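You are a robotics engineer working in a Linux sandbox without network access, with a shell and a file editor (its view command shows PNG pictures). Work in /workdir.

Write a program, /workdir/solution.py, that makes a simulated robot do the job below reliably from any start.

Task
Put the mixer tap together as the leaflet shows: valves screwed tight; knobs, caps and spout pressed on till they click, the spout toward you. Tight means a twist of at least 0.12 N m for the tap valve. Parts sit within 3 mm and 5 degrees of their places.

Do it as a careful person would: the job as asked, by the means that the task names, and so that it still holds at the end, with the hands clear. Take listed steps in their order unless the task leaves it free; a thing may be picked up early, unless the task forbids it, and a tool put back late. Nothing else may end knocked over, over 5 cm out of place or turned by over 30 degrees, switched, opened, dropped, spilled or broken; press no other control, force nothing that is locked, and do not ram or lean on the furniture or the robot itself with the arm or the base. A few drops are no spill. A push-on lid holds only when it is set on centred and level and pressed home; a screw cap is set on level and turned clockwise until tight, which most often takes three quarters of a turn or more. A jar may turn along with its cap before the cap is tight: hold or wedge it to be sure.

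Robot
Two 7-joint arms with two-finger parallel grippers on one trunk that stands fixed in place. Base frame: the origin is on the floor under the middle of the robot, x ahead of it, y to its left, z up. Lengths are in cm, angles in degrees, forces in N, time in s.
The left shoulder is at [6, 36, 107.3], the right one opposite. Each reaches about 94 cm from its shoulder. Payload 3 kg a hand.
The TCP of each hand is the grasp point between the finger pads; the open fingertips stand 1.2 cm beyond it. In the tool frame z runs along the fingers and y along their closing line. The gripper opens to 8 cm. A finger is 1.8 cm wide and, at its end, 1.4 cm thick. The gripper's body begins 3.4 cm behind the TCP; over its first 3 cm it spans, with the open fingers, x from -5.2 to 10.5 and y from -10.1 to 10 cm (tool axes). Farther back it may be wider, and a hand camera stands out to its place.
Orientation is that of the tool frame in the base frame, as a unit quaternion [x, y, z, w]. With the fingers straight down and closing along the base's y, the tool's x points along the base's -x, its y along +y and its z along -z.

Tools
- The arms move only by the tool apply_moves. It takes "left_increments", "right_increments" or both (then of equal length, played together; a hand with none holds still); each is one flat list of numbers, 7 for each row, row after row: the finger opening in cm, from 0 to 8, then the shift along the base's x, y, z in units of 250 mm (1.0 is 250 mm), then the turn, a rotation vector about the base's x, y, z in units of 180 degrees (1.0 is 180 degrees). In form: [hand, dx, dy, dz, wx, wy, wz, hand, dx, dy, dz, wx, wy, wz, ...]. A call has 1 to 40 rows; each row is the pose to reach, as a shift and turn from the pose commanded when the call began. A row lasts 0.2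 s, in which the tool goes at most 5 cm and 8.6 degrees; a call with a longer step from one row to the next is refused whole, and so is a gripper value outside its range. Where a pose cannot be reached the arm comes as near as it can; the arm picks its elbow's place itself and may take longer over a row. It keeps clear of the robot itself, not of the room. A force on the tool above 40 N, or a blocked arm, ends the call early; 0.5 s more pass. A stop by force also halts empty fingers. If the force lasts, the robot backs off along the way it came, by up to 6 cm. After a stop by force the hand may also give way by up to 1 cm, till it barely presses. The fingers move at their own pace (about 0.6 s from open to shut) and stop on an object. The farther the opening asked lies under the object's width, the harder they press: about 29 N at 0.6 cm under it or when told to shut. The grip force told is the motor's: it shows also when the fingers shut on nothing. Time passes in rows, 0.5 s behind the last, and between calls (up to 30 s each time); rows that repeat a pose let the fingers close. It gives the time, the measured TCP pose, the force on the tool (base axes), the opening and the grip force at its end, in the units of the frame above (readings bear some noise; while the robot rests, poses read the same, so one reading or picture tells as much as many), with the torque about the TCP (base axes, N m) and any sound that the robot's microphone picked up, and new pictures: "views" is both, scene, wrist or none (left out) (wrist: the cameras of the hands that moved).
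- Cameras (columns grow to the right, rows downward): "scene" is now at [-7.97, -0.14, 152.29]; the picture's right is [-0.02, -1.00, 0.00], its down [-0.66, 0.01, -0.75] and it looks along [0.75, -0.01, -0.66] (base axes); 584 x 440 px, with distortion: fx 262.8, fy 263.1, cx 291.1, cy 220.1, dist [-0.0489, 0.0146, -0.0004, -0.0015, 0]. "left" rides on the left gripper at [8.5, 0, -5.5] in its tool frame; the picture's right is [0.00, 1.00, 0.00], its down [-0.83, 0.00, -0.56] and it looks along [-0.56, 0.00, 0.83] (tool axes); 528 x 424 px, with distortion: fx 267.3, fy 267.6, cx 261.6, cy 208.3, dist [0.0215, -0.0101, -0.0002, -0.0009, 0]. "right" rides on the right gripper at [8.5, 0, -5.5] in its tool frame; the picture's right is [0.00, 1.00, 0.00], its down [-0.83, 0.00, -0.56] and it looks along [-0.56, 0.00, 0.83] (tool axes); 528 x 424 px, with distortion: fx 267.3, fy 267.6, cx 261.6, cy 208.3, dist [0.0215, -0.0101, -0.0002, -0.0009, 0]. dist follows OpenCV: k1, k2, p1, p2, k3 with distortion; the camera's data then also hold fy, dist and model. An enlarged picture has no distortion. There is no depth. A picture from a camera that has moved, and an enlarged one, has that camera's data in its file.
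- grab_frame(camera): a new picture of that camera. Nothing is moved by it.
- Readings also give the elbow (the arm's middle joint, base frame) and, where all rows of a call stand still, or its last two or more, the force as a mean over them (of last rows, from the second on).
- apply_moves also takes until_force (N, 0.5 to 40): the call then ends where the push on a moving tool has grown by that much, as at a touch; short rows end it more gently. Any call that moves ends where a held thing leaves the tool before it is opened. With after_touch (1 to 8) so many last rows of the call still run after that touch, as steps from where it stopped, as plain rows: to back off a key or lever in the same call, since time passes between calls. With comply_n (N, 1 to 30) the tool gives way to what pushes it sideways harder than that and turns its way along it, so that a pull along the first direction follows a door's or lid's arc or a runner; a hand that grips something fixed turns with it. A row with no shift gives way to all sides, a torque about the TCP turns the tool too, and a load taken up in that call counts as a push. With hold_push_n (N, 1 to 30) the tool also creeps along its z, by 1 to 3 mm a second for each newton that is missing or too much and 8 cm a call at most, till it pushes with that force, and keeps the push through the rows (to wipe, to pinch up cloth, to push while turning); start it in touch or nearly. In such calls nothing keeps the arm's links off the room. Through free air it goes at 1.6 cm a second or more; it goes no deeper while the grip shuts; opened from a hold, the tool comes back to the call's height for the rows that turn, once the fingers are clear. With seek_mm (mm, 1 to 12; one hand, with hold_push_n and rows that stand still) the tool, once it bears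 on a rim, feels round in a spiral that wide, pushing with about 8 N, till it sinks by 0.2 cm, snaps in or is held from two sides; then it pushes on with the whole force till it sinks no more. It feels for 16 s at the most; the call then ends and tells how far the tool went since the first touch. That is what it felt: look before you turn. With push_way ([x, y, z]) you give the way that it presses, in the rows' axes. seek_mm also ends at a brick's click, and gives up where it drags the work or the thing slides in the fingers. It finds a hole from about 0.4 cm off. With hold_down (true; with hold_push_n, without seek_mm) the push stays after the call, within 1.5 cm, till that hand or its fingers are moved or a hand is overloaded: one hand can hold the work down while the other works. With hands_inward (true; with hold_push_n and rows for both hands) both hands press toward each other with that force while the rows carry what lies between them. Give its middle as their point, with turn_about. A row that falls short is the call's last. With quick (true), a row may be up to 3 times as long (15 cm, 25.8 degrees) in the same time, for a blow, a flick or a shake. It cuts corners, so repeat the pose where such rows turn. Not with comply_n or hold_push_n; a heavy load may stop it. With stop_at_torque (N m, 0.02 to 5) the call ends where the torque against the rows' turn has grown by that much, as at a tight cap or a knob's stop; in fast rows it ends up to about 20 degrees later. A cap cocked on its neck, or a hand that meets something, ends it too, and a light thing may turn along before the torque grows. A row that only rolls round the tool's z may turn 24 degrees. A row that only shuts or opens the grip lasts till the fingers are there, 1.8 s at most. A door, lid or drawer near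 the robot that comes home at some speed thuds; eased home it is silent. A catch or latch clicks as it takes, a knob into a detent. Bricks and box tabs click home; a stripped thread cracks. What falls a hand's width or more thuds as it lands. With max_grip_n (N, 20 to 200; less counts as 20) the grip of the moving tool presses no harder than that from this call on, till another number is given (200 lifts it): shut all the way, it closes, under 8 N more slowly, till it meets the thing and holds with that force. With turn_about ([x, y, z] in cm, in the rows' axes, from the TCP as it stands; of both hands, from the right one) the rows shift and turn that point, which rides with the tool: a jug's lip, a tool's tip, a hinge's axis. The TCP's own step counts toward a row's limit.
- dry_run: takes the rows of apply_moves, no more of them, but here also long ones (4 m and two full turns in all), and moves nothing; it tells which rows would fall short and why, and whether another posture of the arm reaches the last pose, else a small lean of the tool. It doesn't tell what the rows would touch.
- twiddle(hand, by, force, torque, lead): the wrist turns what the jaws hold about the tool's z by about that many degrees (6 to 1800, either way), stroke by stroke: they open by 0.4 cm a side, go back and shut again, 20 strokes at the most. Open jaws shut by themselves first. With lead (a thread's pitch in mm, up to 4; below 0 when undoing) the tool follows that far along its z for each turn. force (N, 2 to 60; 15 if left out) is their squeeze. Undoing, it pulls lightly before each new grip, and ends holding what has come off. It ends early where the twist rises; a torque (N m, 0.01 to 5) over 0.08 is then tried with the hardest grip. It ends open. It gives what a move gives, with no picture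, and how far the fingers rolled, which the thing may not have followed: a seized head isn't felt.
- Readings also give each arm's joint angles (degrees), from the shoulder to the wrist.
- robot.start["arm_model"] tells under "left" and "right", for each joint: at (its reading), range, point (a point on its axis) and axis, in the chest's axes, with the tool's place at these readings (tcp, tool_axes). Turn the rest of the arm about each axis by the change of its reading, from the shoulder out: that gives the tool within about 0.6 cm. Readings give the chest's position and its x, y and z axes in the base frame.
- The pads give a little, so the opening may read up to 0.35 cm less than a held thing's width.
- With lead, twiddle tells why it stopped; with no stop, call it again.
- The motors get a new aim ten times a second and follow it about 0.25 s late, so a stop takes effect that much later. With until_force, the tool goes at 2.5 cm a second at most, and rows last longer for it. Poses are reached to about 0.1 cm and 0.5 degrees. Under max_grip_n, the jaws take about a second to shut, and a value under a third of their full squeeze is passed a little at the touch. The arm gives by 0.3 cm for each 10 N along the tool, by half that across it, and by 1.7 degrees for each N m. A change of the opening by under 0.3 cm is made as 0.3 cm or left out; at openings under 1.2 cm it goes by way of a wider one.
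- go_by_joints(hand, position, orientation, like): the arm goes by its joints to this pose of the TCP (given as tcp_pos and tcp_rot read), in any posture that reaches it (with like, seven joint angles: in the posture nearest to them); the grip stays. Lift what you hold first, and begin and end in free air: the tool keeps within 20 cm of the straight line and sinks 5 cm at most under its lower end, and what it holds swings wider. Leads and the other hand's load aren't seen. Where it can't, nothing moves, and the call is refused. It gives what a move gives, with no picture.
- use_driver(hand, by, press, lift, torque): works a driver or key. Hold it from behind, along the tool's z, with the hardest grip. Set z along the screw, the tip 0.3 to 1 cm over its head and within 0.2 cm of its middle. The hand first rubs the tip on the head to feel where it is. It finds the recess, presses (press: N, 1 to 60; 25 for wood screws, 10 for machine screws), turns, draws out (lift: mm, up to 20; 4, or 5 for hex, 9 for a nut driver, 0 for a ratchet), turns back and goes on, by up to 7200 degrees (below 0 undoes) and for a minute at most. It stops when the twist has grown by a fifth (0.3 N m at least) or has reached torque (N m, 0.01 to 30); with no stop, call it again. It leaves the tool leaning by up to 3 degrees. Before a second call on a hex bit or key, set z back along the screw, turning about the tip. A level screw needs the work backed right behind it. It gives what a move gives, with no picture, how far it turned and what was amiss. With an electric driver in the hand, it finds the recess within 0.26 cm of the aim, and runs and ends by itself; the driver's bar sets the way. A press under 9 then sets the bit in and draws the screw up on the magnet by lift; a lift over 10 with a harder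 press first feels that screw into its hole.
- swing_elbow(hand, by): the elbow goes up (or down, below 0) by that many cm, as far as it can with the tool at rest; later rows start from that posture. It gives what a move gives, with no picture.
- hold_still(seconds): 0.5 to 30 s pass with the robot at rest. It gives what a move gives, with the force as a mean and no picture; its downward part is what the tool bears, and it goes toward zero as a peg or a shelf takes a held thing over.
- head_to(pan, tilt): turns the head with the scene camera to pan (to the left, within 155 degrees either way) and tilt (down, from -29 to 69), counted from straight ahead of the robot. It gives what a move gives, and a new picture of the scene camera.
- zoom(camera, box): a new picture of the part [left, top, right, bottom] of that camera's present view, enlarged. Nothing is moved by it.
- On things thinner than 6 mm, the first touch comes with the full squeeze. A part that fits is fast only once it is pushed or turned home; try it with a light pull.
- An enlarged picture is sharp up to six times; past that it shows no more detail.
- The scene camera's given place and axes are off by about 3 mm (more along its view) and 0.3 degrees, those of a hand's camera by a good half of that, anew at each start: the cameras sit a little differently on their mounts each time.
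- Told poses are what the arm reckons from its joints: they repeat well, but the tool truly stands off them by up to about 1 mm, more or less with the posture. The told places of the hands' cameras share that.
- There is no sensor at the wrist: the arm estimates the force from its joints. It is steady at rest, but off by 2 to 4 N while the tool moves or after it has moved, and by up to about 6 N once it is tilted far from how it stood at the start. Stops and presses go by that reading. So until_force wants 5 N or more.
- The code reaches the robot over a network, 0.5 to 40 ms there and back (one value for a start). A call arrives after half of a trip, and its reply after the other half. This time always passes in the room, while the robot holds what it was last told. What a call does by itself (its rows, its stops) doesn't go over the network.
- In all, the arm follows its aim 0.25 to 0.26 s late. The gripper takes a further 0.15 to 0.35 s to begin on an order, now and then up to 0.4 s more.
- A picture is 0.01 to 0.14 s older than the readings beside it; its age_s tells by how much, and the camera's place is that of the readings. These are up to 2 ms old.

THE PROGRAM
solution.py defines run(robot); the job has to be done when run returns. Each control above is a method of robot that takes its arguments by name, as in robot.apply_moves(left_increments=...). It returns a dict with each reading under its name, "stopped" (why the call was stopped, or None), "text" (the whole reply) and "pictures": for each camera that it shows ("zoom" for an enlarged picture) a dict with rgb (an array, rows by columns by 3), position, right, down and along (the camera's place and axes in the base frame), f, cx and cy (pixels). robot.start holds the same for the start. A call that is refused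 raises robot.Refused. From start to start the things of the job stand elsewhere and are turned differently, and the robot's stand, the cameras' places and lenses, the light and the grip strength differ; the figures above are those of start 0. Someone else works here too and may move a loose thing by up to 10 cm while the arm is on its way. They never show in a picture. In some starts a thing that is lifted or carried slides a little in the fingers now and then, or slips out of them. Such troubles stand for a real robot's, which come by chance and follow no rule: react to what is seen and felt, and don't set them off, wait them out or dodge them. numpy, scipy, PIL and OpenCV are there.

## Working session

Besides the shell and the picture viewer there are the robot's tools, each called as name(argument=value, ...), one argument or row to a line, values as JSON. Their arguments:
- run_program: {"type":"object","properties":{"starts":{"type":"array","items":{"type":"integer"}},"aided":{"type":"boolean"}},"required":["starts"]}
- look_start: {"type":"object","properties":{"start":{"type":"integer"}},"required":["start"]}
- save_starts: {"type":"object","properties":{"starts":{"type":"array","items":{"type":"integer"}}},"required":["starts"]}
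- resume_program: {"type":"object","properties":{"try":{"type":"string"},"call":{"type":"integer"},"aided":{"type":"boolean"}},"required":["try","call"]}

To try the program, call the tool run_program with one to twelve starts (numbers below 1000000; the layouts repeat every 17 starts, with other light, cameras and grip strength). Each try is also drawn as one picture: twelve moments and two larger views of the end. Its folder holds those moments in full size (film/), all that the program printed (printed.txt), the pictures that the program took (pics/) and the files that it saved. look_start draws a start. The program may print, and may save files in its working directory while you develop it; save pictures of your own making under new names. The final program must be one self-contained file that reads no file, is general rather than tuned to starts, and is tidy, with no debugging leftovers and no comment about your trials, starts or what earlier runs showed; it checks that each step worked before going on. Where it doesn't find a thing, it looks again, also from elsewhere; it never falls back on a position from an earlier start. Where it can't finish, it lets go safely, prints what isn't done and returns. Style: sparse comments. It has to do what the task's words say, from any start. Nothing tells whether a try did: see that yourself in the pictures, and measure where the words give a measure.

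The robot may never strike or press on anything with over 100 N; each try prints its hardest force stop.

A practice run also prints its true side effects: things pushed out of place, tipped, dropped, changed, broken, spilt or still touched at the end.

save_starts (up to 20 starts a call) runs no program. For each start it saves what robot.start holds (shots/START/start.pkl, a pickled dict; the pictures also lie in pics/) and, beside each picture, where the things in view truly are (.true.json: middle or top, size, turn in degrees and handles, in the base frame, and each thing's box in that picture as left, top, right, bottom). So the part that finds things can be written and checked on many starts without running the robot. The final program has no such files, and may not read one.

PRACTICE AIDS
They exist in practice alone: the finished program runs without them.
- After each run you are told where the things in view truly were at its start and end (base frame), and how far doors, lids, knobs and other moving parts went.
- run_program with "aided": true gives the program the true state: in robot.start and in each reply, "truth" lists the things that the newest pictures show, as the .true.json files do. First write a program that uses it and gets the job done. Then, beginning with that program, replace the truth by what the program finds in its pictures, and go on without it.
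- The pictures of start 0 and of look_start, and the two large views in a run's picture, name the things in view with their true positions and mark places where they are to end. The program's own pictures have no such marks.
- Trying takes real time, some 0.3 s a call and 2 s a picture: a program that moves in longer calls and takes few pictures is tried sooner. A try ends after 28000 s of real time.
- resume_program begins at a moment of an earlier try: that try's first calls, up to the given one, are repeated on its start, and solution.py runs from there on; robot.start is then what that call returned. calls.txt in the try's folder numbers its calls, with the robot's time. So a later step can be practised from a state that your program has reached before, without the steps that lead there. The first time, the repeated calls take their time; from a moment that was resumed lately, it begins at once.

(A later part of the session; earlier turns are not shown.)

```bash
cd /workdir && cat src/30_arm.py src/35_room.py src/40_hand.py
```

```text
# ---------------------------------------------------------------- kinematics

def spin(axes, radians):
    """Rotation matrices about unit axes, for arrays of either."""
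    k = np.cross(np.eye(3), np.asarray(axes, float)[..., None, :])
    a = np.asarray(radians, float)[..., None, None]
    return np.eye(3) + np.sin(a) * k + (1 - np.cos(a)) * (k @ k)


def swing(a, b):
    """The shortest rotation that takes direction a to direction b."""
    axis = np.cross(a, b)
    return turn(unit(axis) if norm(axis) > 1e-9 else frame(a)[:, 0], angle(a, b))


def twist(first, second):
    """The roll about the tool's z between two orientations."""
    return bearing((swing(first[:, 2], second[:, 2]) @ first).T @ second[:, 0])


class Arm:
    """Forward and inverse kinematics of one arm, for many poses at once."""

    def __init__(self, start, name):
        model = start["arm_model"][name]
        chest, origin = np.array(start["chest axes"], float), np.array(start["chest position"], float)
        self.home = np.array(model["at"], float)
        self.points = origin + np.array(model["point"]) @ chest
        self.axes = unit(np.array(model["axis"]) @ chest)
        self.tcp = origin + np.array(model["tcp"]) @ chest
        self.tool = Rotation.from_matrix((np.array(model["tool_axes"]) @ chest).T).as_matrix()
        self.shoulder = self.points[1]
        self.low, self.high = (np.array(model["range"], float) + [5, -5]).T
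        self.low[3] = 34

    def forward(self, q):
        steps = spin(self.axes, np.radians(q - self.home))
        rot, shift = np.tile(np.eye(3), (len(q), 1, 1)), np.zeros((len(q), 3))
        points, axes = [], []
        for i in range(7):
            points.append(rot @ self.points[i] + shift)
            axes.append(rot @ self.axes[i])
            rot = rot @ steps[:, i]
            shift = points[-1] - rot @ self.points[i]
        return rot @ self.tcp + shift, rot @ self.tool, np.stack(points, 1), np.stack(axes, 1)

    def guess(self, pos, rot):
        wrist = pos - 20 * rot[:, :, 2] - self.shoulder
        q = np.tile([0.0, 20, 0, 95, 0, 65, 0], (len(pos), 1))
        q[:, 0] = np.degrees(np.arctan2(wrist[:, 1], wrist[:, 0])) * self.axes[0, 2]
        _, now, _, axes = self.forward(q)
        bent = spin(unit(np.cross(now[:, :, 2], rot[:, :, 2])),
                    np.arccos(np.clip((now[:, :, 2] * rot[:, :, 2]).sum(1), -1, 1))) @ now
        roll = np.degrees(np.arctan2((np.cross(bent[:, :, 0], rot[:, :, 0]) * rot[:, :, 2]).sum(1),
                                     (bent[:, :, 0] * rot[:, :, 0]).sum(1)))
        middle = (self.low[6] + self.high[6]) / 2
        q[:, 6] = middle + wrap(roll * np.sign((axes[:, 6] * now[:, :, 2]).sum(1)) - middle)
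        return q

    def solve(self, pos, rot, q=None):
        """Joint angles for each pose, and whether the pose is reached."""
        q = np.clip(self.guess(pos, rot) if q is None else q, self.low, self.high)
        for i in range(36):
            now, tool, points, axes = self.forward(q)
            miss = np.hstack([(pos - now) / 30,
                              Rotation.from_matrix(rot @ tool.transpose(0, 2, 1)).as_rotvec()])
            jac = np.concatenate([np.cross(axes, now[:, None] - points) / 30, axes], 2)
            free = np.ones_like(q)
            rest = np.radians(q) * [0, 0, -0.3, 0, -0.05, 0, 0] * (i < 24)
            for _ in range(2):
                j = jac * free[..., None]
                left = miss - np.einsum("nj,njk->nk", rest, j)
                gram = j.transpose(0, 2, 1) @ j + 1e-3 * np.eye(6)
                step = rest * free + (j @ np.linalg.solve(gram, left[..., None]))[..., 0]
                free = free * ~(((q <= self.low) & (step < 0)) | ((q >= self.high) & (step > 0)))
            step /= np.maximum(1, np.abs(step).max(1, keepdims=True) / 0.35)
            q = np.clip(q + np.degrees(step), self.low, self.high)
        return q, np.abs(miss).max(1) < 0.002

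    def overreach(self, pos, rot):
        """By how much each pose lies beyond the stretched arm."""
        flange, axis = pos - 20.7 * rot[:, :, 2] - self.shoulder, rot[:, :, 2]
        along = (flange * axis).sum(1)
        return np.hypot(along, np.linalg.norm(flange - along[:, None] * axis, axis=1) - 8.8) - 71.6

    def within_reach(self, pose, lowest):
        """The pose, lowered and drawn in as far as it takes to reach it."""
        spots = pose.p - np.outer(np.arange(0, max(pose.p[2] - lowest, 0) + 0.01, 0.5), Z)
        over = self.overreach(spots, np.tile(pose.r, (len(spots), 1, 1)))
        k = np.argmax(over <= max(over.min(), -1.5))
        return Pose(spots[k] - 1.2 * max(over[k], 0) * unit((pose.p - self.shoulder) * [1, 1, 0]), pose.r)

    def links(self, q):
        """Points along the middle of the forearm and the wrist, for each posture."""
        tcp, tool, points, _ = self.forward(q)
        elbow, wrist, flange = points[:, 3], points[:, 5], tcp - 20.7 * tool[:, :, 2]
        return np.stack([flange, (flange + wrist) / 2] + [wrist + s * (elbow - wrist) for s in (0, 0.2, 0.4, 0.7)], 1)

    def room(self, q, relief):
        bowl = 6.5 * unit(np.vstack([-Z, circle(1, 6) - Z, circle(1, 6)]))
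        return relief.gap((self.links(q)[:, :, None] + bowl).reshape(len(q), -1, 3))

    def roll_between(self, q0, q1):
        """The tool's roll, with its winding, on the way from one posture to another."""
        tools = self.forward(np.linspace(q0, q1, 9))[1]
        summed = sum(twist(a, b) for a, b in zip(tools, tools[1:]))
        return summed + wrap(twist(tools[0], tools[-1]) - summed)
# ---------------------------------------------------------------- clearance

class Gripper(Blocks):
    """The hand as boxes in the tool's axes, for a given opening."""
    FINGER = [((-0.9, 0, -0.6), (0.9, 1.42, 1.2)), ((-1, 0.6, -1.6), (1, 2.0, -0.6)),
              ((-1.1, 0.6, -3.4), (1.1, 2.7, -1.6))]
    PALM = [((-2.0, -10.2, -5), (2.0, 10.2, -3.4)), ((-2.7, -10.4, -10), (2.7, 10.4, -5)),
            ((-5.2, -1.65, -8.6), (-2.7, 1.65, -3.95)), ((6.9, -1.4, -7.7), (10.5, 1.4, -4.0)),
            ((2.7, -0.8, -10), (7.5, 0.8, -7))]
    WRIST = [((-4.5, -2.6, -26), (4.5, 2.6, -10)), ((-3.2, -11, -17), (3.2, 11, -10))]

    def __init__(self, opening):
        right = np.array(self.FINGER) + opening / 2 * Y
        self.fingers = np.vstack([right, np.sort(right * [1, -1, 1], axis=1)])
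        super().__init__(np.vstack([self.fingers, self.PALM[:2]]) + [[-0.03], [0.03]])

    def skin(self):
        return np.vstack([box_skin(self.fingers, 0.7), PALM_SKIN])


def box_gap(boxes, pts):
    low, high = np.asarray(boxes, float).transpose(1, 0, 2)[:, :, None]
    return float(np.linalg.norm(np.maximum(np.maximum(low - pts, pts - high), 0), axis=2).min())


def palm_gap(tool, pts):
    return box_gap(Gripper.PALM + Gripper.WRIST, tool.local(pts))


def box_skin(boxes, spacing):
    out = []
    for low, high in np.asarray(boxes, float):
        counts = np.ceil((high - low) / spacing).astype(int)
        cells = np.array(list(itertools.product(*[range(c + 1) for c in counts]))) / counts
        out.append(low + (high - low) * cells[((cells == 0) | (cells == 1)).any(1)])
    return np.vstack(out)


PALM_SKIN = np.vstack([box_skin(Gripper.PALM, 1.0), box_skin(Gripper.WRIST, 2.0)])
FINE_FINGERS = box_skin(Gripper(0.01).fingers, 0.5)
FINE_SKIN = np.vstack([FINE_FINGERS, box_skin(Gripper.PALM, 0.45), box_skin(Gripper.WRIST, 1.5)])
FINE_SPREAD = np.pad(np.sign(FINE_FINGERS) * Y, ((0, len(FINE_SKIN) - len(FINE_FINGERS)), (0, 0)))


def cramp(room):
    """The cost of working with so little room."""
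    return np.interp(room, [-2, -0.01, 0, 0.25, 0.5, 0.75, 1, 1.5, 2, 3], [400, 100, 40, 14, 6, 3, 1.6, 0.6, 0.2, 0])


class Relief:
    """A height map of all that stands on the table, which tells how much room a shape has."""
    CELL, ORIGIN, SIZE = 0.125, np.array([5.0, -85.0]), (1360, 1040)
    GAPS = (0.125, 0.25, 0.375, 0.5, 0.75, 1.0, 1.5, 2.0, 3.0)

    def __init__(self, table):
        self.table = table
        self.heights = np.zeros(self.SIZE, np.float32)
        self.layers = None

    def cells(self, pts):
        index = np.round((pts[..., :2] - self.ORIGIN) / self.CELL).astype(int)
        return np.clip(index[..., 1], 0, self.SIZE[0] - 1), np.clip(index[..., 0], 0, self.SIZE[1] - 1)

    def add(self, pts):
        np.maximum.at(self.heights, self.cells(pts), pts[:, 2])
        self.layers = None

    def gap(self, pts):
        """For each row of points the gap to the relief, up to 3; below 0 if they meet."""
        if self.layers is None:
            self.layers = [cv2.morphologyEx(self.heights, cv2.MORPH_CLOSE, np.ones((5, 5), np.uint8))]
            for before, gap in zip((0,) + self.GAPS, self.GAPS):
                size = 2 * round((gap - before) / self.CELL) + 1
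                disc = cv2.getStructuringElement(cv2.MORPH_ELLIPSE, (size, size))
                self.layers.append(cv2.dilate(self.layers[-1], disc) + 0.85 * (gap - before))
        cells, z = self.cells(pts), pts[..., 2]
        depth = np.maximum(np.maximum(self.layers[0][cells], self.table) - z, 0).sum(1)
        gaps = np.where(depth > 0, -0.02 - 0.05 * np.sqrt(depth), 0)
        free = np.flatnonzero(depth == 0)
        for gap, layer in zip(self.GAPS, self.layers[1:]):
            free = free[(z[free] > layer[cells[0][free], cells[1][free]]).all(1)]
            gaps[free] = gap
        return gaps

    def room(self, pos, rot, skin):
        """The gap for each pose of a hand, whose palm also keeps off the table."""
        pts = pos[:, None] + skin @ rot.transpose(0, 2, 1)
        return np.minimum(self.gap(pts), np.where(skin[..., 2] < -3.3, pts[..., 2], np.inf).min(1) - self.table)


def clutter(view, tap, known):
    """A relief of whatever else stands on the table. known: points on the things that are accounted for."""
    relief, cell = Relief(tap.p[2]), 2 * Relief.CELL
    rows, cols = np.indices(np.array(Relief.SIZE) // 2)
    ground = np.dstack([np.dstack([cols, rows]) * cell + Relief.ORIGIN, np.full(rows.shape, relief.table)])

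    def cells(pts):
        return tuple(index // 2 for index in relief.cells(pts))

    def morph(mask, operation, cm):
        size = 2 * round(cm / cell / 2) + 1
        return cv2.morphologyEx(mask, operation, cv2.getStructuringElement(cv2.MORPH_ELLIPSE, (size, size)))

    px = view.project(ground)
    colour = sample(view.log(2.0), px)
    warmth = colour[..., 0] - colour[..., 2]
    warm = warmth > 0.8 * np.median(warmth[cells(tap.apply(grid(12, 25, 0, step=1)))])
    ours, heights = np.zeros(rows.shape, np.uint8), np.zeros(rows.shape, np.float32)
    ours[cells(view.on_level(view.project(known), relief.table))] = 1
    ours = morph(ours, cv2.MORPH_DILATE, 2.5)
    wood = ours | (sample(view.paint("wood"), px) > 0.5)
    labels = cv2.connectedComponents(morph(ours | (wood & warm), cv2.MORPH_OPEN, 6))[1]
    level = tap.local(ground)[..., :2]
    low, high = np.percentile(level[labels == max(labels[cells(tap.p)], 1)], [0.4, 99.6], axis=0)
    table = ((level > low) & (level < high)).all(2).astype(np.uint8)
    other = morph(morph(1 - wood, cv2.MORPH_OPEN, 0.5), cv2.MORPH_CLOSE, 4)
    standing = other & morph(table, cv2.MORPH_ERODE, 5) & view.inside(px)
    for height in range(2, 30, 2):
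        heights[standing > 0] = relief.table + max(height, 6)
        standing &= other[cells(view.on_level(view.project(ground + height * Z), relief.table))]
        if height % 4 == 0 and height > 6:
            standing = morph(standing, cv2.MORPH_ERODE, 1)
    relief.heights = heights.repeat(2, 0).repeat(2, 1)
    return relief
# ---------------------------------------------------------------- hands

DOWN, HIGH = np.diag([-1.0, 1.0, -1.0]), 110.0
CAMERA = Pose([8.5, 0, -5.5], unit(np.array([[0, 1, 0], [-0.827, 0, -0.562], [-0.562, 0, 0.827]])).T)


class Trouble(Exception):
    """A step didn't work out."""


def pad_edges(opening):
    """The edges of the finger pads that the hand's camera sees."""
    pieces = []
    for side in (-1, 1):
        for a, b in (((0.87, 0.93, -0.5), (0.87, 0.93, 0.6)), ((0.87, 1.405, -0.5), (0.87, 1.405, 0.6)),
                     ((-0.87, 0.1, -0.59), (-0.87, 0.7, -0.59)), ((0.87, 0.1, -0.583), (0.87, 0.8, -0.583)),
                     ((0.75, 0.1, 1.02), (0.75, 1.1, 1.02))):
            pieces.append(segment(*((np.array([a, b]) + opening / 2 * Y) * [1, side, 1]), 0.07))
    return joined(pieces)


def zoom_box(pic, camera, point, half):
    """The part of a camera's plain picture that spans half cm around the point."""
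    rows, cols = pic["rgb"].shape[:2]
    v = camera.local(point)
    depth = max(v[2], 1.0)
    size = np.clip(pic["f"] * half / depth / rows, 1 / 12, 0.5) * np.array([cols, rows])
    middle = np.clip(pic["f"] * v[:2] / depth + [pic["cx"], pic["cy"]], size, [cols, rows] - size)
    return [float(c) for c in np.concatenate([middle - size, middle + size])]


def rows_through(poses, step):
    """Poses no more than a row apart along straight lines through the given ones."""
    rows = []
    for a, b in zip(poses, poses[1:]):
        w = rotvec(b.r @ a.r.T)
        count = int(np.ceil(max(1, norm(b.p - a.p) / step, norm(w) / 7.6)))
        rows += [Pose(a.p + s * (b.p - a.p), from_rotvec(s * w) @ a.r) for s in np.arange(1, count + 1) / count]
    return rows


class Hand:
    def __init__(self, robot, readings, name):
        self.robot, self.readings, self.name = robot, readings, name
        self.arm = Arm(robot.start, name)
        self.lens = robot.start["pictures"][name]
        self.mount = CAMERA
        self.grip = min(8.0, self.opening)
        self.load = None
        self.least_opening = 0.0
        self.clicked = self.cramped = self.dropped = False

    def reading(self, key):
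        return np.array(self.readings[f"{self.name}_{key}"], float)

    @property
    def pose(self):
        return Pose(self.reading("tcp_pos"), Rotation.from_quat(self.reading("tcp_rot")).as_matrix())

    @property
    def joints(self):
        return self.reading("joint angles")

    @property
    def opening(self):
        return float(self.reading("opening"))

    def call(self, control, **arguments):
        reply = getattr(self.robot, control)(**arguments)
        self.readings.update(reply)
        if reply["stopped"] and "as was asked" not in reply["stopped"] or "heard" in reply["text"]: note("event", self.name, control, reply["stopped"], brief(reply), self.pose.p, self.opening)
        self.clicked |= bool(re.search(r"heard:.*(snap|click)", reply["text"]))
        self.dropped |= "left the tool" in reply["text"]
        return reply

    def take_on(self, thing, held):
        """Notes what the jaws have closed on, and its pose in the tool's axes."""
        self.load, self.dropped, thing.held = thing, False, held
        self.least_opening = 0.25 if thing.rough else max(0.25, self.opening - 0.55)

    def play(self, poses, **options):
        """Runs through the poses, one to a row."""
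        while True:
            start, rows = self.pose, []
            for pose in poses[:40]:
                w = rotvec(pose.r @ start.r.T)
                if norm(w) > 150:
                    break
                rows.append([self.grip, *((pose.p - start.p) / 25), *(w / 180)])
            poses = poses[len(rows):]
            reply = self.call("apply_moves", **{f"{self.name}_increments": [float(v) for r in rows for v in r]},
                              **options)
            if reply["stopped"] or not poses:
                return reply

    def line(self, goal, step=4.0, hold=1, **options):
        return self.play(rows_through([self.pose, goal], step) + [goal] * hold, **options)

    def jaws(self, opening, **options):
        self.grip = float(np.clip(opening, 0, 8))
        return self.call("apply_moves", **{f"{self.name}_increments": [self.grip, 0, 0, 0, 0, 0, 0] * 3}, **options)

    def shut(self, width):
        """Closes gently down to a width, then with the whole grip."""
        openings = np.arange(self.opening - 0.5, width, -0.5)
        if len(openings) > 2:
            rows = [v for opening in openings for v in (float(opening), 0, 0, 0, 0, 0, 0)]
            self.call("apply_moves", **{f"{self.name}_increments": rows})
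        self.jaws(0)
        self.jaws(0)

    def descend(self, goal, force, step=2.0):
        """Goes straight down on the goal, unless it meets something."""
        drop = self.pose.p[2] - goal.p[2]
        heights = np.linspace(drop, 0, int(np.ceil(max(drop, 0.01) / step)) + 1)[1:]
        return self.play([goal + h * Z for h in (*heights, 0)], until_force=force)

    def route(self, goal, posture):
        """An odd number of poses that sweep round the shoulder from the hand to the goal."""
        start, shoulder = self.pose, self.arm.shoulder
        roll = self.arm.roll_between(self.joints, posture)
        lean = rotvec(swing(start.axis, goal.axis))
        roll += wrap(twist(start.r, goal.r) - roll)
        ends = np.array([[bearing(p - shoulder), norm((p - shoulder)[:2]), p[2]] for p in (start.p, goal.p)])
        length = np.hypot(np.radians(np.ptp(ends[:, 0])) * ends[:, 1].max(), np.ptp(ends[:, 1]))
        rows = int(np.ceil(max(1, length / self.stride, np.hypot(roll, norm(lean)) / 7.4)))
        sweep = []
        for s in np.linspace(0, 1, 2 * rows + 1):
            way, radius, height = ends[0] + s * (ends[1] - ends[0])
            rot = from_rotvec(s * lean) @ start.r @ turn(Z, s * roll)
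            sweep.append(Pose([*(shoulder + radius * heading(way))[:2], height], rot))
        return sweep

    @property
    def stride(self):
        return 3.0 if self.load else 3.9

    def skin(self):
        skin = Gripper(max(self.opening, self.grip)).skin()
        return skin if self.load is None else np.vstack([skin, self.load.held.apply(self.load.kind.skin[::3])])

    def rate(self, poses, opening, relief, hover=6.0, arm_only=False):
        """The cost of each tool pose in room, strain and turning; infinite out of reach."""
        pos, rot = np.array([p.p for p in poses]), np.array([p.r for p in poses])
        cost = np.full(len(poses), np.inf)
        near = np.flatnonzero(self.arm.overreach(pos, rot) < 0.5)
        if len(near):
            q, reached = self.arm.solve(pos[near], rot[near])
            near, q = near[reached], q[reached]
        if len(near):
            high, reached = self.arm.solve(pos[near] + hover * Z, rot[near], q)
            near, q, high = near[reached], q[reached], high[reached]
        if len(near):
            spare = np.minimum(np.minimum(q, high) - self.arm.low, self.arm.high - np.maximum(q, high))
            strain = (np.maximum(0, 1 - spare / 14) ** 2) @ [4, 4, 4, 3, 4, 4, 6] + (q[:, 2] / 30) ** 2
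            turning = np.abs(q[:, 6] - self.joints[6]) / 300
            room = self.arm.room(q, relief)
            if not arm_only:
                room = np.minimum(room, relief.room(pos[near], rot[near], Gripper(opening).skin()))
            cost[near] = strain + turning + cramp(room)
        return cost

    def plot(self, goal, relief):
        """The lowest sweep to the goal that clears the relief, and the postures along it."""
        posture, reached = self.arm.solve(goal.p[None], goal.r[None])
        if not reached[0]:
            raise Trouble(f"out of the {self.name} arm's reach")
        sweep = self.route(goal, posture[0])
        levels = (min if self.load else max)(goal.p[2], self.pose.p[2]) + np.array([0, 2, 4, 6, 8, 11, 14, 19, 25])
        poses = [self.arm.within_reach(Pose([*s.p[:2], level], s.r), s.p[2]) for s in sweep for level in levels]
        pos, rot = np.array([p.p for p in poses]), np.array([p.r for p in poses])
        q = self.arm.solve(pos, rot, np.linspace(self.joints, posture[0], len(sweep)).repeat(len(levels), 0))[0]
        room = np.minimum(relief.room(pos, rot, self.skin()), self.arm.room(q, relief)).reshape(len(sweep), -1)
        if room[1:-1].max(1).min() <= 0:
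            raise Trouble(f"no free way for the {self.name} hand")
        lowest = np.argmax(room >= np.minimum(room.max(1, keepdims=True), 1.5 if len(sweep) > 3 else 0.5), axis=1)
        chosen = [i * len(levels) + lowest[max(i - 2, 0):i + 3].max() for i in range(0, len(sweep), 2)]
        return [poses[i] for i in chosen], q[chosen]

    def follow(self, sweep, goal):
        rows = rows_through([self.pose, self.pose, *sweep, goal, goal], self.stride + 0.3)
        reply = self.play(rows)
        if reply["stopped"] or not self.at(goal, 1):
            note("travel", brief(reply), self.pose.p - goal.p, self.joints)
            if not (self.load and reply["stopped"]):
                last = np.argmin([norm(row.p - self.pose.p) + norm(row.r - self.pose.r) * 20 for row in rows])
                self.play(rows_through([self.pose, *rows[last::-1]], 4.2))
            self.cramped = not reply["stopped"]
            raise Trouble(f"the {self.name} hand didn't get there")

    def fly(self, goal, relief):
        """Goes by the joints, high over everything, to above the goal. This also puts the elbow back up."""
        ends = [self.arm.within_reach(Pose([*p.p[:2], max(p.p[2], HIGH)], p.r), HIGH - 3) for p in (self.pose, goal)]
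        if not self.at(ends[0], 3):
            self.play(rows_through([self.pose, *self.plot(ends[0], relief)[0], ends[0]], 4.2))
        posture, reached = self.arm.solve(ends[1].p[None], ends[1].r[None])
        q = np.linspace(self.joints, posture[0], 30)
        pos, rot = self.arm.forward(q)[:2]
        room = min(relief.room(pos, rot, self.skin()).min(), self.arm.room(q, relief).min())
        note("fly", self.name, reached[0], room, self.joints.round(), posture[0].round())
        if reached[0] and room >= 2:
            if abs(self.opening - self.grip) > 0.5 and not self.load:
                self.jaws(self.grip)
            with contextlib.suppress(self.robot.Refused):
                self.call("go_by_joints", hand=self.name, position=ends[1].p.tolist(),
                          orientation=Rotation.from_matrix(ends[1].r).as_quat().tolist(), like=posture[0].tolist())
                self.cramped = False
                note("flown", self.joints.round())

    def travel(self, goal, relief):
        """Goes to the goal. A sweep with the upper arm upright would twist the shoulder, so it goes by the joints."""
        sweep, q = self.plot(goal, relief)
        twisted = abs(self.joints[2] - self.arm.solve(self.pose.p[None], self.pose.r[None])[0][0, 2])
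        singular = np.abs(q[:, 1]).min() < 10 < np.ptp(q[:, 0] + q[:, 2])
        if self.cramped or twisted > (50 if self.load else 20) or singular and not self.load:
            self.fly(goal, relief)
            sweep, q = self.plot(goal, relief)
        self.follow(sweep, goal)

    def at(self, goal, within):
        return norm(self.pose.p - goal.p) < within and norm(rotvec(self.pose.r @ goal.r.T)) < 3

    def press(self):
        """Pushes straight down, harder and harder; tells whether a part clicked."""
        for force in (18, 26, 30):
            if not self.clicked:
                reply = self.line(self.pose, hold=11, hold_push_n=force, push_way=[0, 0, -1], comply_n=4)
                note("press", force, brief(reply), self.pose.p, self.reading("wrist_force"))
        return self.clicked

    def look(self, point, half):
        tool = self.pose
        camera = tool @ self.mount
        reply = self.robot.zoom(camera=self.name, box=zoom_box(self.lens, camera, point, half))
        view = View(reply["pictures"]["zoom"])
        view.pos, view.axes = camera.p, camera.r.T
        view.screens = [(tool, Gripper(self.opening))]
        return view

    def calibrate(self):
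        """Finds how the camera sits on its mount from the pads, which it sees at two openings."""
        shots = []
        for opening, sides in ((7.0, (-1, 1)), (2.0, (0,))):
            self.jaws(opening)
            self.jaws(opening)
            for side in sides:
                view = self.look(self.pose.apply([0.1, side * (opening / 2 + 0.6), 0.15]), 1.5 if side else 2.2)
                view.pos, view.axes = CAMERA.p, CAMERA.r.T
                pts, tangents = pad_edges(self.opening)
                shown = view.inside(view.project(pts))
                shots.append((view, pts[shown], tangents[shown]))
        shifts = grid(0.6, 0.6, 0.6, step=0.04)
        votes = sum(view.support(pts[::3], tangents[::3], 5, shifts).sum(1) for view, pts, tangents in shots)
        x = np.concatenate([shifts[np.argmax(votes)], np.zeros(3)])
        items = [(view, lambda y, p=pts, t=tangents: (Pose(y[:3], from_rotvec(y[3:])).apply(p), t))
                 for view, pts, tangents in shots]
        for reach in (12, 8, 5, 3, 3, 2):
            x = polish(items, x, [1, 1, 1, 0.2, 0.01, 0.2], reach)
        self.mount = Pose(x[:3], from_rotvec(x[3:])).inverse() @ CAMERA
        note("mount", self.name, x, pics=[(v, m(x)[0]) for v, m in items])
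```

```bash
cd /workdir && cat src/50_grips.py src/60_bench.py src/70_plan.py
```

```text
# ---------------------------------------------------------------- grips

PAD = np.array([0, 0, 0.3])
TIPS = np.array([[-0.85, 0, 1.2], [0.85, 0, 1.2]])


class Grip:
    """The tool's pose in a part's axes. A rough grip is only good for setting the part down elsewhere."""

    def __init__(self, kind, pose, cost=0.0, rough=False):
        self.pose, self.cost, self.rough = pose, cost, rough
        pts = pose.local(kind.skin)
        between = (np.abs(pts - PAD)[:, ::2] < 0.9).all(1)
        self.width = 2 * np.abs(pts[between, 1]).max(initial=0)
        self.wide = self.width + 1.3
        self.tilt = angle(pose.axis, -Z)


def centred(kind, held):
    """A part's pose in the tool's axes once the pads have squared it up."""
    height = (PAD - held.p) @ held.axis
    axis, y = unit(held.axis * [1, 0, 1]), Y * (1 if held.r[1, 1] >= 0 else -1)
    foot = (held.p + height * held.axis) * [1, 0, 1] - height * axis
    if kind is SPOUT and abs(held.r[1, 1]) < 0.95:
        return Pose(foot, swing(held.axis, axis) @ held.r)
    return Pose(foot, np.column_stack([np.cross(y, axis), y, axis]))


def grip_at(point, rot, anchor=PAD):
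    return Pose(point - rot @ anchor, rot)


def from_above(tips, tilt):
    """The tool's pose over the origin with the lowest edge of its fingertips at a height."""
    rot = turn(Y, tilt) @ DOWN
    corner = np.array([-0.8 * np.sign(tilt), 0, 1.2])
    anchor = np.array([-0.45 * np.clip(tilt / 20, -1, 1), 0, 0.75])
    return grip_at((tips + (rot @ (anchor - corner))[2]) * Z, rot, anchor)


def end_grips(kind, base, tips):
    tilts = (0,) if kind is VALVE else (0, 6, -6, 12, -12, 20, -20, 27, 34, 41)
    return [Grip(kind, base @ from_above(tips, t), (abs(t) / (7 if kind.soft else 14)) ** 1.5) for t in tilts]


def spout_grips():
    shape, grips = SPOUT.shape, []
    arch = shape.rise * Z + shape.bend * (X - turn(Y, 32) @ X)
    for tilt, flip in itertools.product((0, 8, -8, 16, -16, 25, -25), (0, 180)):
        grips.append(Grip(SPOUT, grip_at(arch, turn(Y, tilt) @ turn(Z, flip) @ DOWN), abs(tilt) / 12 + 8 * bool(flip)))
    for height, tilt, flip in itertools.product((6, 8), (45, 60, 80), (0, 180)):
        grips.append(Grip(SPOUT, grip_at(height * Z, turn(Y, -tilt) @ turn(Z, flip) @ DOWN), 2))
    return grips


@functools.cache
def top_grips(kind):
    """Grips on a part that stands the right way up."""
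    grips = spout_grips() if kind is SPOUT else end_grips(kind, Pose(0 * Z), kind.tips)
    return [g for g in grips if palm_gap(g.pose, kind.skin) > 0.3]


def side_grips(kind, pose):
    """Grips across a part that lies on its side. The insert goes straight in from these; others change hands."""
    floor, grips = pose.apply(kind.skin)[:, 2].min() + 0.13, []
    leans = (-10, -20, -30, -40) if kind is INSERT else (0, 9, 18, 30, 42)
    for hold, flip, lean in itertools.product(kind.holds, (0, 180), leans):
        rot = turn(Z, bearing(pose.r[2])) @ turn(Y, 90 + lean) @ turn(Z, flip) @ DOWN
        tool = grip_at((hold + max(lean, 0) / 55) * Z, rot, 0.5 * Z)
        steep, lowest = -(pose @ tool).axis[2], (pose @ tool).apply(TIPS)[:, 2].min()
        if steep > 0.7:
            back = max(floor - lowest, 0) / steep
            grips.append(Grip(kind, tool + -back * tool.axis, abs(lean) / (5 if kind is VALVE else 15) + 4 * back))
    return grips


def on_side(kind, pose):
    return abs(pose.axis[2]) < 0.94 and kind.shape is not O_RING


def resting(kind, pose):
    """The same pose; a turned part on its side gets its y level and its x upward."""
    if kind is SPOUT or not on_side(kind, pose):
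        return pose
    y = unit(np.cross(pose.axis, Z))
    return Pose(pose.p, np.column_stack([np.cross(y, pose.axis), y, pose.axis]))


def grips_on(kind, pose):
    if on_side(kind, pose):
        return side_grips(kind, pose)
    top = kind.shape.top
    return top_grips(kind) if pose.axis[2] > 0 else end_grips(kind, Pose(top * Z, turn(Y, 180)), max(0.15, top - 2.2))


def upright(pose):
    return angle(pose.axis, Z) < 20


def spins(kind, pose):
    """The turns about a part's axis under which one grip can be had."""
    if kind is SPOUT or on_side(kind, pose):
        return [Pose(0 * Z)]
    return [Pose(0 * Z, turn(Z, a)) for a in range(0, 360, 15)]


def hand_gap(first, second):
    """The room between two hands that hold a part with these grips, open or shut."""
    gaps = []
    for slack in (0, 1.3):
        pts = first.pose.local(second.pose.apply(Gripper(second.width + slack).skin()))
        fingers, palm = pts[:-len(PALM_SKIN)], pts[-len(PALM_SKIN):]
        boxes = Gripper(first.width + slack).fingers
        gaps += [box_gap(Gripper.PALM + Gripper.WRIST, pts), box_gap(boxes, palm), 8 * box_gap(boxes, fingers)]
    return min(gaps)
# ---------------------------------------------------------------- the bench

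# A part's post, and its foot's height over the post's shoulder: clear of all, the lowest and the highest at
# which it is let go, and in the end.
Step = namedtuple("Step", "kind post clear low high home")

STEPS = [Step(INSERT, 0, 0.3, -0.6, -0.1, -4.0), Step(COLLAR, 0, 0.3, -4.0, -2.4, -4.2),
         *(Step(JUMPER, side, 0.3, -1.0, -0.3, -1.2) for side in (1, -1)),
         *(Step(SEAL, side, 1.7, 0.33, 0.6, 0) for side in (1, -1)), Step(RING, 0, 0.3, 0.1, 0.6, 0),
         *(Step(VALVE, side, 1.7, -0.1, 0.35, -0.3) for side in (1, -1)),
         *(Step(SHROUD, side, 4.2, -1.65, -0.8, -1.75) for side in (1, -1)),
         *(Step(KNOB, side, 4.2, 2.6, 3.05, 2.65) for side in (1, -1)),
         Step(RED_CAP, 1, 5.75, 5.25, 5.5, 5.2), Step(BLUE_CAP, -1, 5.75, 5.25, 5.5, 5.2),
         Step(SPOUT, 0, 0.4, -1.65, -1.2, -1.72)]


def slab(length, width, top, corner=0.0):
    pts = grid(length, width, 0, step=0.25)
    beyond = np.maximum(np.abs(pts[:, :2]) - [length - corner, width - corner], 0)
    return pts[np.linalg.norm(beyond, axis=1) <= corner + 0.01] + top * Z


POSTS = {1: SIDE_POST, 0: CENTRE_POST, -1: SIDE_POST}
TAP_SKIN = np.vstack([slab(4.75, 11.5, BOARD), slab(2.5, 10.25, BODY, 2.5)])
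RACK_SKIN = np.vstack([slab(11, 4.5, RACK) - 7.6 * X, slab(7, 0.5, RIDGE) - 10 * X, slab(2.25, 2.25, SOCKET, 2.25)])


class Thing:
    """A part, which is held, fitted by a step, or else loose. Its pose is None while it isn't known."""

    def __init__(self, kind):
        self.kind = kind
        self.pose = self.held = self.step = None
        self.rough = self.sighted = False

    @property
    def loose(self):
        return self.held is None and self.step is None

    @property
    def middle(self):
        return self.pose.apply(self.kind.middle)


class Bench:
    """What is known to stand on the table."""

    def __init__(self, tap):
        self.tap, self.table = tap, tap.p[2]
        self.things = [Thing(kind) for kind in KIT]
        self.rack = None
        self.clutter = Relief(self.table)
        self.spots, self.places = (tap.apply(grid(23, 45, 0, step=step)) for step in (0.39, 2))

    def post(self, side):
        return self.tap @ Pose(seat(side))

    def goal(self, step, height):
        """A part's pose on its post; the spout's outlet points to the side of the dots."""
        return self.post(step.post) @ Pose(height * Z, turn(Z, 180))

    def standing(self, without=None):
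        return [t for t in self.things if t is not without and t.held is None and t.pose is not None]

    def missing(self):
        return [t for t in self.things if t.loose and t.pose is None]

    def stack(self, side):
        return [t for t in self.things if t.step and t.step.post == side]

    def points(self, without=None, post=None):
        pts = [self.tap.apply(TAP_SKIN)] + [self.post(s).apply(POSTS[s].skin()) for s in POSTS if s != post]
        pts += [t.pose.apply(t.kind.skin) for t in self.standing(without) if t not in self.stack(post)]
        return np.vstack(pts + ([self.rack.apply(RACK_SKIN)] if self.rack else []))

    def relief(self, without=None, post=None):
        relief = Relief(self.table)
        relief.heights[:] = self.clutter.heights
        relief.add(self.points(without, post))
        return relief

    def screens(self, point, without=None):
        """The things that may hide what lies at the point."""
        near = [t for t in self.standing(without) if norm((t.middle - point)[:2]) < 12]
        return [(self.tap, TAP)] + [(t.pose, t.kind.shape) for t in near]

    def release_height(self, step, grip):
        """How low the part can be brought before the hand meets what is on the post."""
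        shoulder = self.post(step.post).p[2]
        rims = np.vstack([POSTS[step.post].profile] +
                         [t.kind.shape.profile + [0, t.pose.p[2] - shoulder] for t in self.stack(step.post)])
        pts = grip.pose.apply(Gripper(1.3 if step.kind.soft else grip.width).skin())
        over = np.linalg.norm(pts[:, None, :2], axis=2) < rims[:, 0] + 0.15
        margin = np.where(np.arange(len(pts)) < len(pts) - len(PALM_SKIN), 0.06, 0.4)
        return max(step.low, ((rims[:, 1] - (pts[:, 2] - margin)[:, None])[over]).max(initial=-99))

    def levels(self):
        """Spots on the table, and on the tops that a falling part may come to rest on."""
        board = grid(4.3, 11, 0, step=0.39)
        tops = [board[np.abs(board[:, 0]) > 2.7] + BOARD * Z, grid(2, 9, 0, step=0.39) + BODY * Z]
        rack = [self.rack.apply(grid(11, 4.3, 0, step=0.39) + [-7.6, 0, RACK])] if self.rack else []
        return [self.spots] + [self.tap.apply(top) for top in tops] + rack

    def sightings(self, view, fallen):
        """Places at which the view may show missing things, as (merit, kind, pose), the best first."""
        view.screens.append((self.tap, TAP))
        kinds = dict.fromkeys(t.kind for t in self.missing())
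        found = [(merit, kind, pose) for kind in kinds for merit, pose in find_parts(view, kind, self.levels(), fallen)]
        return sorted(found, key=lambda f: -f[0])

    def claimant(self, kind, pose):
        """The missing thing that a part at this pose would be, unless another is known to be there."""
        for thing in self.standing():
            apart = 3.4 if thing.kind.colour == kind.colour == "grey" and SPOUT not in (kind, thing.kind) else 1.4
            if norm(thing.middle - pose.apply(kind.middle)) < apart:
                return None
        return next((t for t in self.missing() if t.kind is kind), None)

    def align_rack(self):
        """The spout stands at one end of the rack and points away from the rings."""
        spout = self.things[-1]
        if spout.loose and spout.pose and upright(spout.pose) and spout.pose.p[2] < self.table + 2:
            rings = [t.pose.p for t in self.standing() if t.kind.shape is O_RING and t.loose
                     and t.pose.p[2] > self.table + 1.8 and norm((t.pose.p - spout.pose.p)[:2]) < 17]
            way = spout.pose.p - np.mean(rings, 0) if rings else spout.pose.r[:, 0]
            self.rack = Pose([*spout.pose.p[:2], self.table], turn(Z, bearing(way)))
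            spout.pose = self.rack @ Pose(SOCKET_FLOOR * Z, turn(Y, 2))

    def on_rack(self, thing):
        if not (self.rack and thing.loose and thing.pose):
            return False
        x, y, z = self.rack.local(thing.pose.p)
        return -19 < x < 4 and abs(y) < 2 and z > 1 and upright(thing.pose) and thing.kind in (SEAL, RING, SPOUT)

    def shift_rack(self, shift):
        for thing in [t for t in self.things if self.on_rack(t)]:
            thing.pose += shift
        self.rack += shift

    def free_spots(self, without, count):
        """Bare places on the table between the robot and the tap, where a part may be set down."""
        relief = self.relief(without)
        spots = self.tap.apply(grid(15, 30, 0, step=1.5))
        gaps = relief.gap(spots[:, None] + np.vstack([circle(2), circle(4, 20)]) + 0.1 * Z)
        cost = np.maximum(np.hypot(spots[:, 0], np.abs(spots[:, 1]) + 36), 70) + 8 * (3 - gaps)
        chosen = []
        for spot in spots[np.argsort(cost)][np.sort(cost) < 110]:
            if len(chosen) < count and all(norm(spot - other) > 7 for other in chosen):
                chosen.append(spot)
        return chosen
# ---------------------------------------------------------------- planning

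Way = namedtuple("Way", "cost action hand grip tool")
HOVER, RELAY, HAND_OVER, HOPELESS = 6.0, 8.0, 12.0, 90.0


def cheapest(ways):
    return min(ways, key=lambda way: way.cost, default=Way(np.inf, None, None, None, None))


class Planner:
    """Chooses the hands, grips and detours that bring one thing to its place."""

    def __init__(self, bench, hands, step, thing):
        self.bench, self.hands, self.step, self.thing, self.kind = bench, hands, step, thing, step.kind
        self.here, self.there = bench.relief(thing), bench.relief(thing, step.post)
        self.fits, self.spared = {}, {}

    def ways(self, action, hand, grip, poses, relief, hover=HOVER):
        """For each pose of the part the best way to have it there with this grip."""
        turns = spins(self.kind, poses[0])
        tools = [pose @ spin @ grip.pose for pose in poses for spin in turns]
        cost = hand.rate(tools, grip.wide, relief, hover)
        eyes = np.array([tool.apply(CAMERA.p) + hover * Z for tool in tools])
        aims = np.repeat([pose.apply(self.kind.middle) for pose in poses], len(turns), axis=0)
        sights = aims[:, None] + np.linspace(0.2, 0.8, 15)[:, None] * (eyes - aims)[:, None]
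        cost = (cost + 6 * (relief.gap(sights) < 0.5)).reshape(len(poses), -1)
        return [Way(row.min(), action, hand, grip, tools[i * len(turns) + row.argmin()]) for i, row in enumerate(cost)]

    def direct(self, hand, grip):
        if (hand, grip) not in self.fits:
            height, way = self.bench.release_height(self.step, grip), cheapest([])
            if height <= self.step.high and grip.tilt <= {VALVE: 8, SPOUT: 85, INSERT: 85}.get(self.kind, 50):
                goal = self.bench.goal(self.step, height)
                way = self.ways("fit", hand, grip, [goal], self.there, self.step.clear + 2.5 - height)[0]
            self.fits[hand, grip] = way._replace(cost=way.cost + grip.cost)
        return self.fits[hand, grip]

    def handed(self, hand, grip):
        other, ways = self.hands[hand is self.hands[0]], []
        for second in top_grips(self.kind):
            cost = HAND_OVER + self.direct(other, second).cost
            for a in (0,) if self.kind is SPOUT else (0, 90, 180, 270) if cost < HOPELESS else ():
                spun = Grip(self.kind, Pose(0 * Z, turn(Z, a)) @ second.pose)
                gap = hand_gap(grip, spun)
                if gap > 0.1:
                    ways.append(Way(cost + cramp(gap), "hand over", other, spun, None))
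        return cheapest(ways)

    def finish(self, hand, grip):
        if grip.rough:
            return cheapest([])
        way = self.direct(hand, grip)
        return way if way.cost < HAND_OVER else cheapest([way, self.handed(hand, grip)])

    def takes(self, poses):
        """For each pose, all ways to pick the part up there."""
        columns = [self.ways("pick", hand, grip, poses, self.here)
                   for hand in self.hands for grip in grips_on(self.kind, poses[0])]
        return [[way._replace(cost=way.cost + way.grip.cost) for way in row if way.cost < HOPELESS]
                for row in zip(*columns)]

    def awkward(self, hand, tries):
        """Cost, tool pose and opening for rows of heading, tilt, roll, shifts along x and y, and depth."""
        kind, pose = self.kind, self.thing.pose
        skin = pose.apply(kind.skin[::5])
        floor, height = skin[:, 2].min(), np.ptp(skin[:, 2])
        lowest, highest = (kind.tips, max(kind.tips, height - 0.6)) if upright(pose) else (0.15, 0.3)
        tools, penalties = [], []
        for way, tilt, roll, ahead, side, share in tries:
            askew = 90 if abs(pose.axis[2]) > 0.94 else angle(heading(way + 90), pose.axis * [1, 1, 0])
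            askew = min(askew, 180 - askew)
            centre = pose.apply(kind.middle if askew < 15 or kind is not VALVE else 1.4 * Z)
            tool = from_above(lowest + share * (highest - lowest), tilt)
            ahead *= 0.45 if abs(tilt) < 15 or ahead * tilt < 0 else 0.15
            side *= (3.6 - kind.shape.radius) * (upright(pose) and height < 1.5 * kind.shape.radius)
            tools.append(Pose([*centre[:2], floor], turn(Z, way)) @
                         (about(tool, tool.p, turn(X, roll)) + [ahead, side, 0]))
            penalties.append(abs(tilt) / 14 + abs(roll) / 2.5 + 8 * abs(ahead) + 2.5 * abs(side) +
                             1.5 * share * (highest - lowest) +
                             np.interp(askew, [10, 16, 44, 52, 90], [6, 200, 200, 5, 0]))
        pos, rot = np.array([t.p for t in tools]), np.array([t.r for t in tools])
        local = (skin - pos[:, None]) @ rot
        between = (np.abs(local[..., 0]) < 1.6) & (local[..., 2] < 1.8)
        openings = 2 * np.where(between, np.abs(local[..., 1]), 0).max(1) + 0.8
        room = np.concatenate([self.here.room(pos[k], rot[k], FINE_SKIN + openings[k, None, None] / 2 * FINE_SPREAD)
                               for k in np.array_split(np.arange(len(pos)), len(pos) // 30)])
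        beyond = np.maximum(hand.arm.overreach(pos, rot), 0) + np.maximum(openings - 8, 0)
        return cramp(room) + penalties + 100 * beyond, tools, openings

    def wedged(self, hand):
        """Searches at random for a way to a part that the usual grips can't get at."""
        if norm((self.thing.middle - hand.arm.shoulder)[:2]) > 92 or self.kind is SPOUT or self.kind.shape is O_RING:
            return cheapest([])
        random = np.random.default_rng(0)
        low, high = np.array([[-20, -50, -12, -1, -1, 0], [380, 50, 12, 1, 1, 1]])
        tries = random.uniform(low, high, (900, 6))
        for spread in (0.1, 0.07, 0.05, 0.04, 0.03, 0.02, 0.01, 0):
            cost, tools, openings = self.awkward(hand, tries)
            best = np.argsort(cost)[:80]
            if spread < 0.06:
                cost[best] += np.minimum(hand.rate([tools[i] for i in best], 0, self.here, arm_only=True), 150)
                best = best[np.argsort(cost[best])]
            tries = np.repeat(tries[best[:20]], 15, axis=0)
            noise = spread * random.normal(size=tries.shape) * (np.arange(len(tries)) % 15 > 0)[:, None]
            tries = np.clip(tries + noise * (high - low) * [0.5, 1, 2, 3, 2, 2], low, high)
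        tool, rough = tools[best[0]], not upright(self.thing.pose)
        held = tool.inverse() @ self.thing.pose
        grip = Grip(self.kind, (held if rough else centred(self.kind, held)).inverse(), 4, rough)
        grip.wide = openings[best[0]]
        note("wedged", hand.name, cost[best[0]], tries[0], openings[best[0]])
        return Way(cost[best[0]] + grip.cost, "pick", hand, grip, tool)

    def picks(self):
        ways = self.takes([self.thing.pose])[0]
        if cheapest(ways).cost > 14:
            ways += [self.wedged(hand) for hand in self.hands]
        return sorted((way for way in ways if way.cost < HOPELESS), key=lambda way: way.cost)

    def spares(self, rest):
        """Poses in which the part may be set down on the way, and the cost from each of them on."""
        if self.kind is SPOUT:
            poses = [self.bench.goal(self.step, -1.56) @ Pose(0 * Z, turn(Z, a)) for a in range(0, 360, 30)]
        else:
            poses = [resting(self.kind, r) + spot for spot in self.bench.free_spots(self.thing, 10)
                     for r in turned(rest, 45)]
        return poses, [min((way.cost + self.finish(way.hand, way.grip).cost for way in row), default=np.inf)
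                       for row in (self.takes(poses) if poses else [])]

    def relayed(self, hand, grip):
        rest = self.kind.usual_rest
        if abs(grip.tilt - angle(rest.axis, Z)) > 50 or grip.rough:
            rest = self.kind.rest_near(angle(self.thing.pose.axis, Z))
        if rest not in self.spared:
            self.spared[rest] = self.spares(rest)
        poses, costs = self.spared[rest]
        if not poses:
            return cheapest([])
        lowest = (poses[0] @ grip.pose).apply(Gripper(grip.wide).skin()[:-len(PALM_SKIN)])[:, 2].min()
        lift = max(0, self.bench.table + 0.03 - lowest) * Z
        ways = self.ways("set down", hand, grip, [pose + lift for pose in poses], self.here)
        return cheapest(way._replace(cost=way.cost + RELAY + cost) for way, cost in zip(ways, costs))

    def needless(self, cost):
        return cost < RELAY + 4 + HAND_OVER * (not upright(self.thing.pose))

    def onward(self, hand, grip):
        """What to do next with the part in this hand."""
        way = self.finish(hand, grip)
        return way if self.needless(way.cost) else cheapest([way, self.relayed(hand, grip)])

    def begin(self, follows=None):
        """How to pick the part up, with the cost of all that follows."""
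        best, picks = cheapest([]), self.picks()
        for follow in follows or (self.finish, self.relayed):
            for way in picks:
                if way.cost < best.cost:
                    best = cheapest([best, way._replace(cost=way.cost + follow(way.hand, way.grip).cost)])
            if self.needless(best.cost):
                break
        return best

    def astride(self, middle, direction):
        """The best way to have the open jaws on either side of a ring, closing along a direction."""
        ways = []
        for hand, grip in itertools.product(self.hands, top_grips(self.kind)):
            offsets = np.array([0, 15, -15, 30, -30] * 2)
            tools = [Pose(middle, turn(Z, bearing(direction) + a)) @ grip.pose for a in offsets + np.repeat([90, -90], 5)]
            cost = hand.rate(tools, grip.wide, self.there) + np.abs(offsets) / 5 + grip.cost
            ways.append(Way(cost.min(), "nudge", hand, grip, tools[cost.argmin()]))
        return cheapest(ways)

    def meetings(self, giver, way):
        """Poses of the giving hand, low over bare table, at which the other can take the part; the best first."""
        held, taker = giver.load.held, way.hand
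        heights = (20, 26) if self.kind is SPOUT else (12, 17, 22)
        tries = list(itertools.product(self.bench.free_spots(self.thing, 5), heights, (60, 90, 120, -60, -90, -120),
                                       (-85, -60, -45, 45, 60, 85), (0,) if self.kind is VALVE else (0, 45, -45, 90)))
        tools = [Pose(spot + height * Z, turn(Z, yaw) @ turn(Y, tilt) @ DOWN @ turn(Z, roll))
                 for spot, height, yaw, tilt, roll in tries]
        takes = [tool @ held @ way.grip.pose for tool in tools]
        cost = giver.rate(tools, giver.opening + 2, self.here, 0) + taker.rate(takes, way.grip.wide, self.here, 0)
        order = [i for i in np.argsort(cost)[:60] if cost[i] < HOPELESS]
        if not order:
            return []
        links = [hand.arm.links(hand.arm.solve(np.array([poses[i].p for i in order]),
                                               np.array([poses[i].r for i in order]))[0])
                 for hand, poses in ((giver, tools), (taker, takes))]
        apart = np.linalg.norm(links[0][:, :, None] - links[1][:, None], axis=3).min((1, 2))
        cost = cost[order] + 2 * np.maximum(28 - apart, 0) + [tools[i].p[2] / 10 for i in order]
        return [tools[order[i]] for i in np.argsort(cost)]
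```

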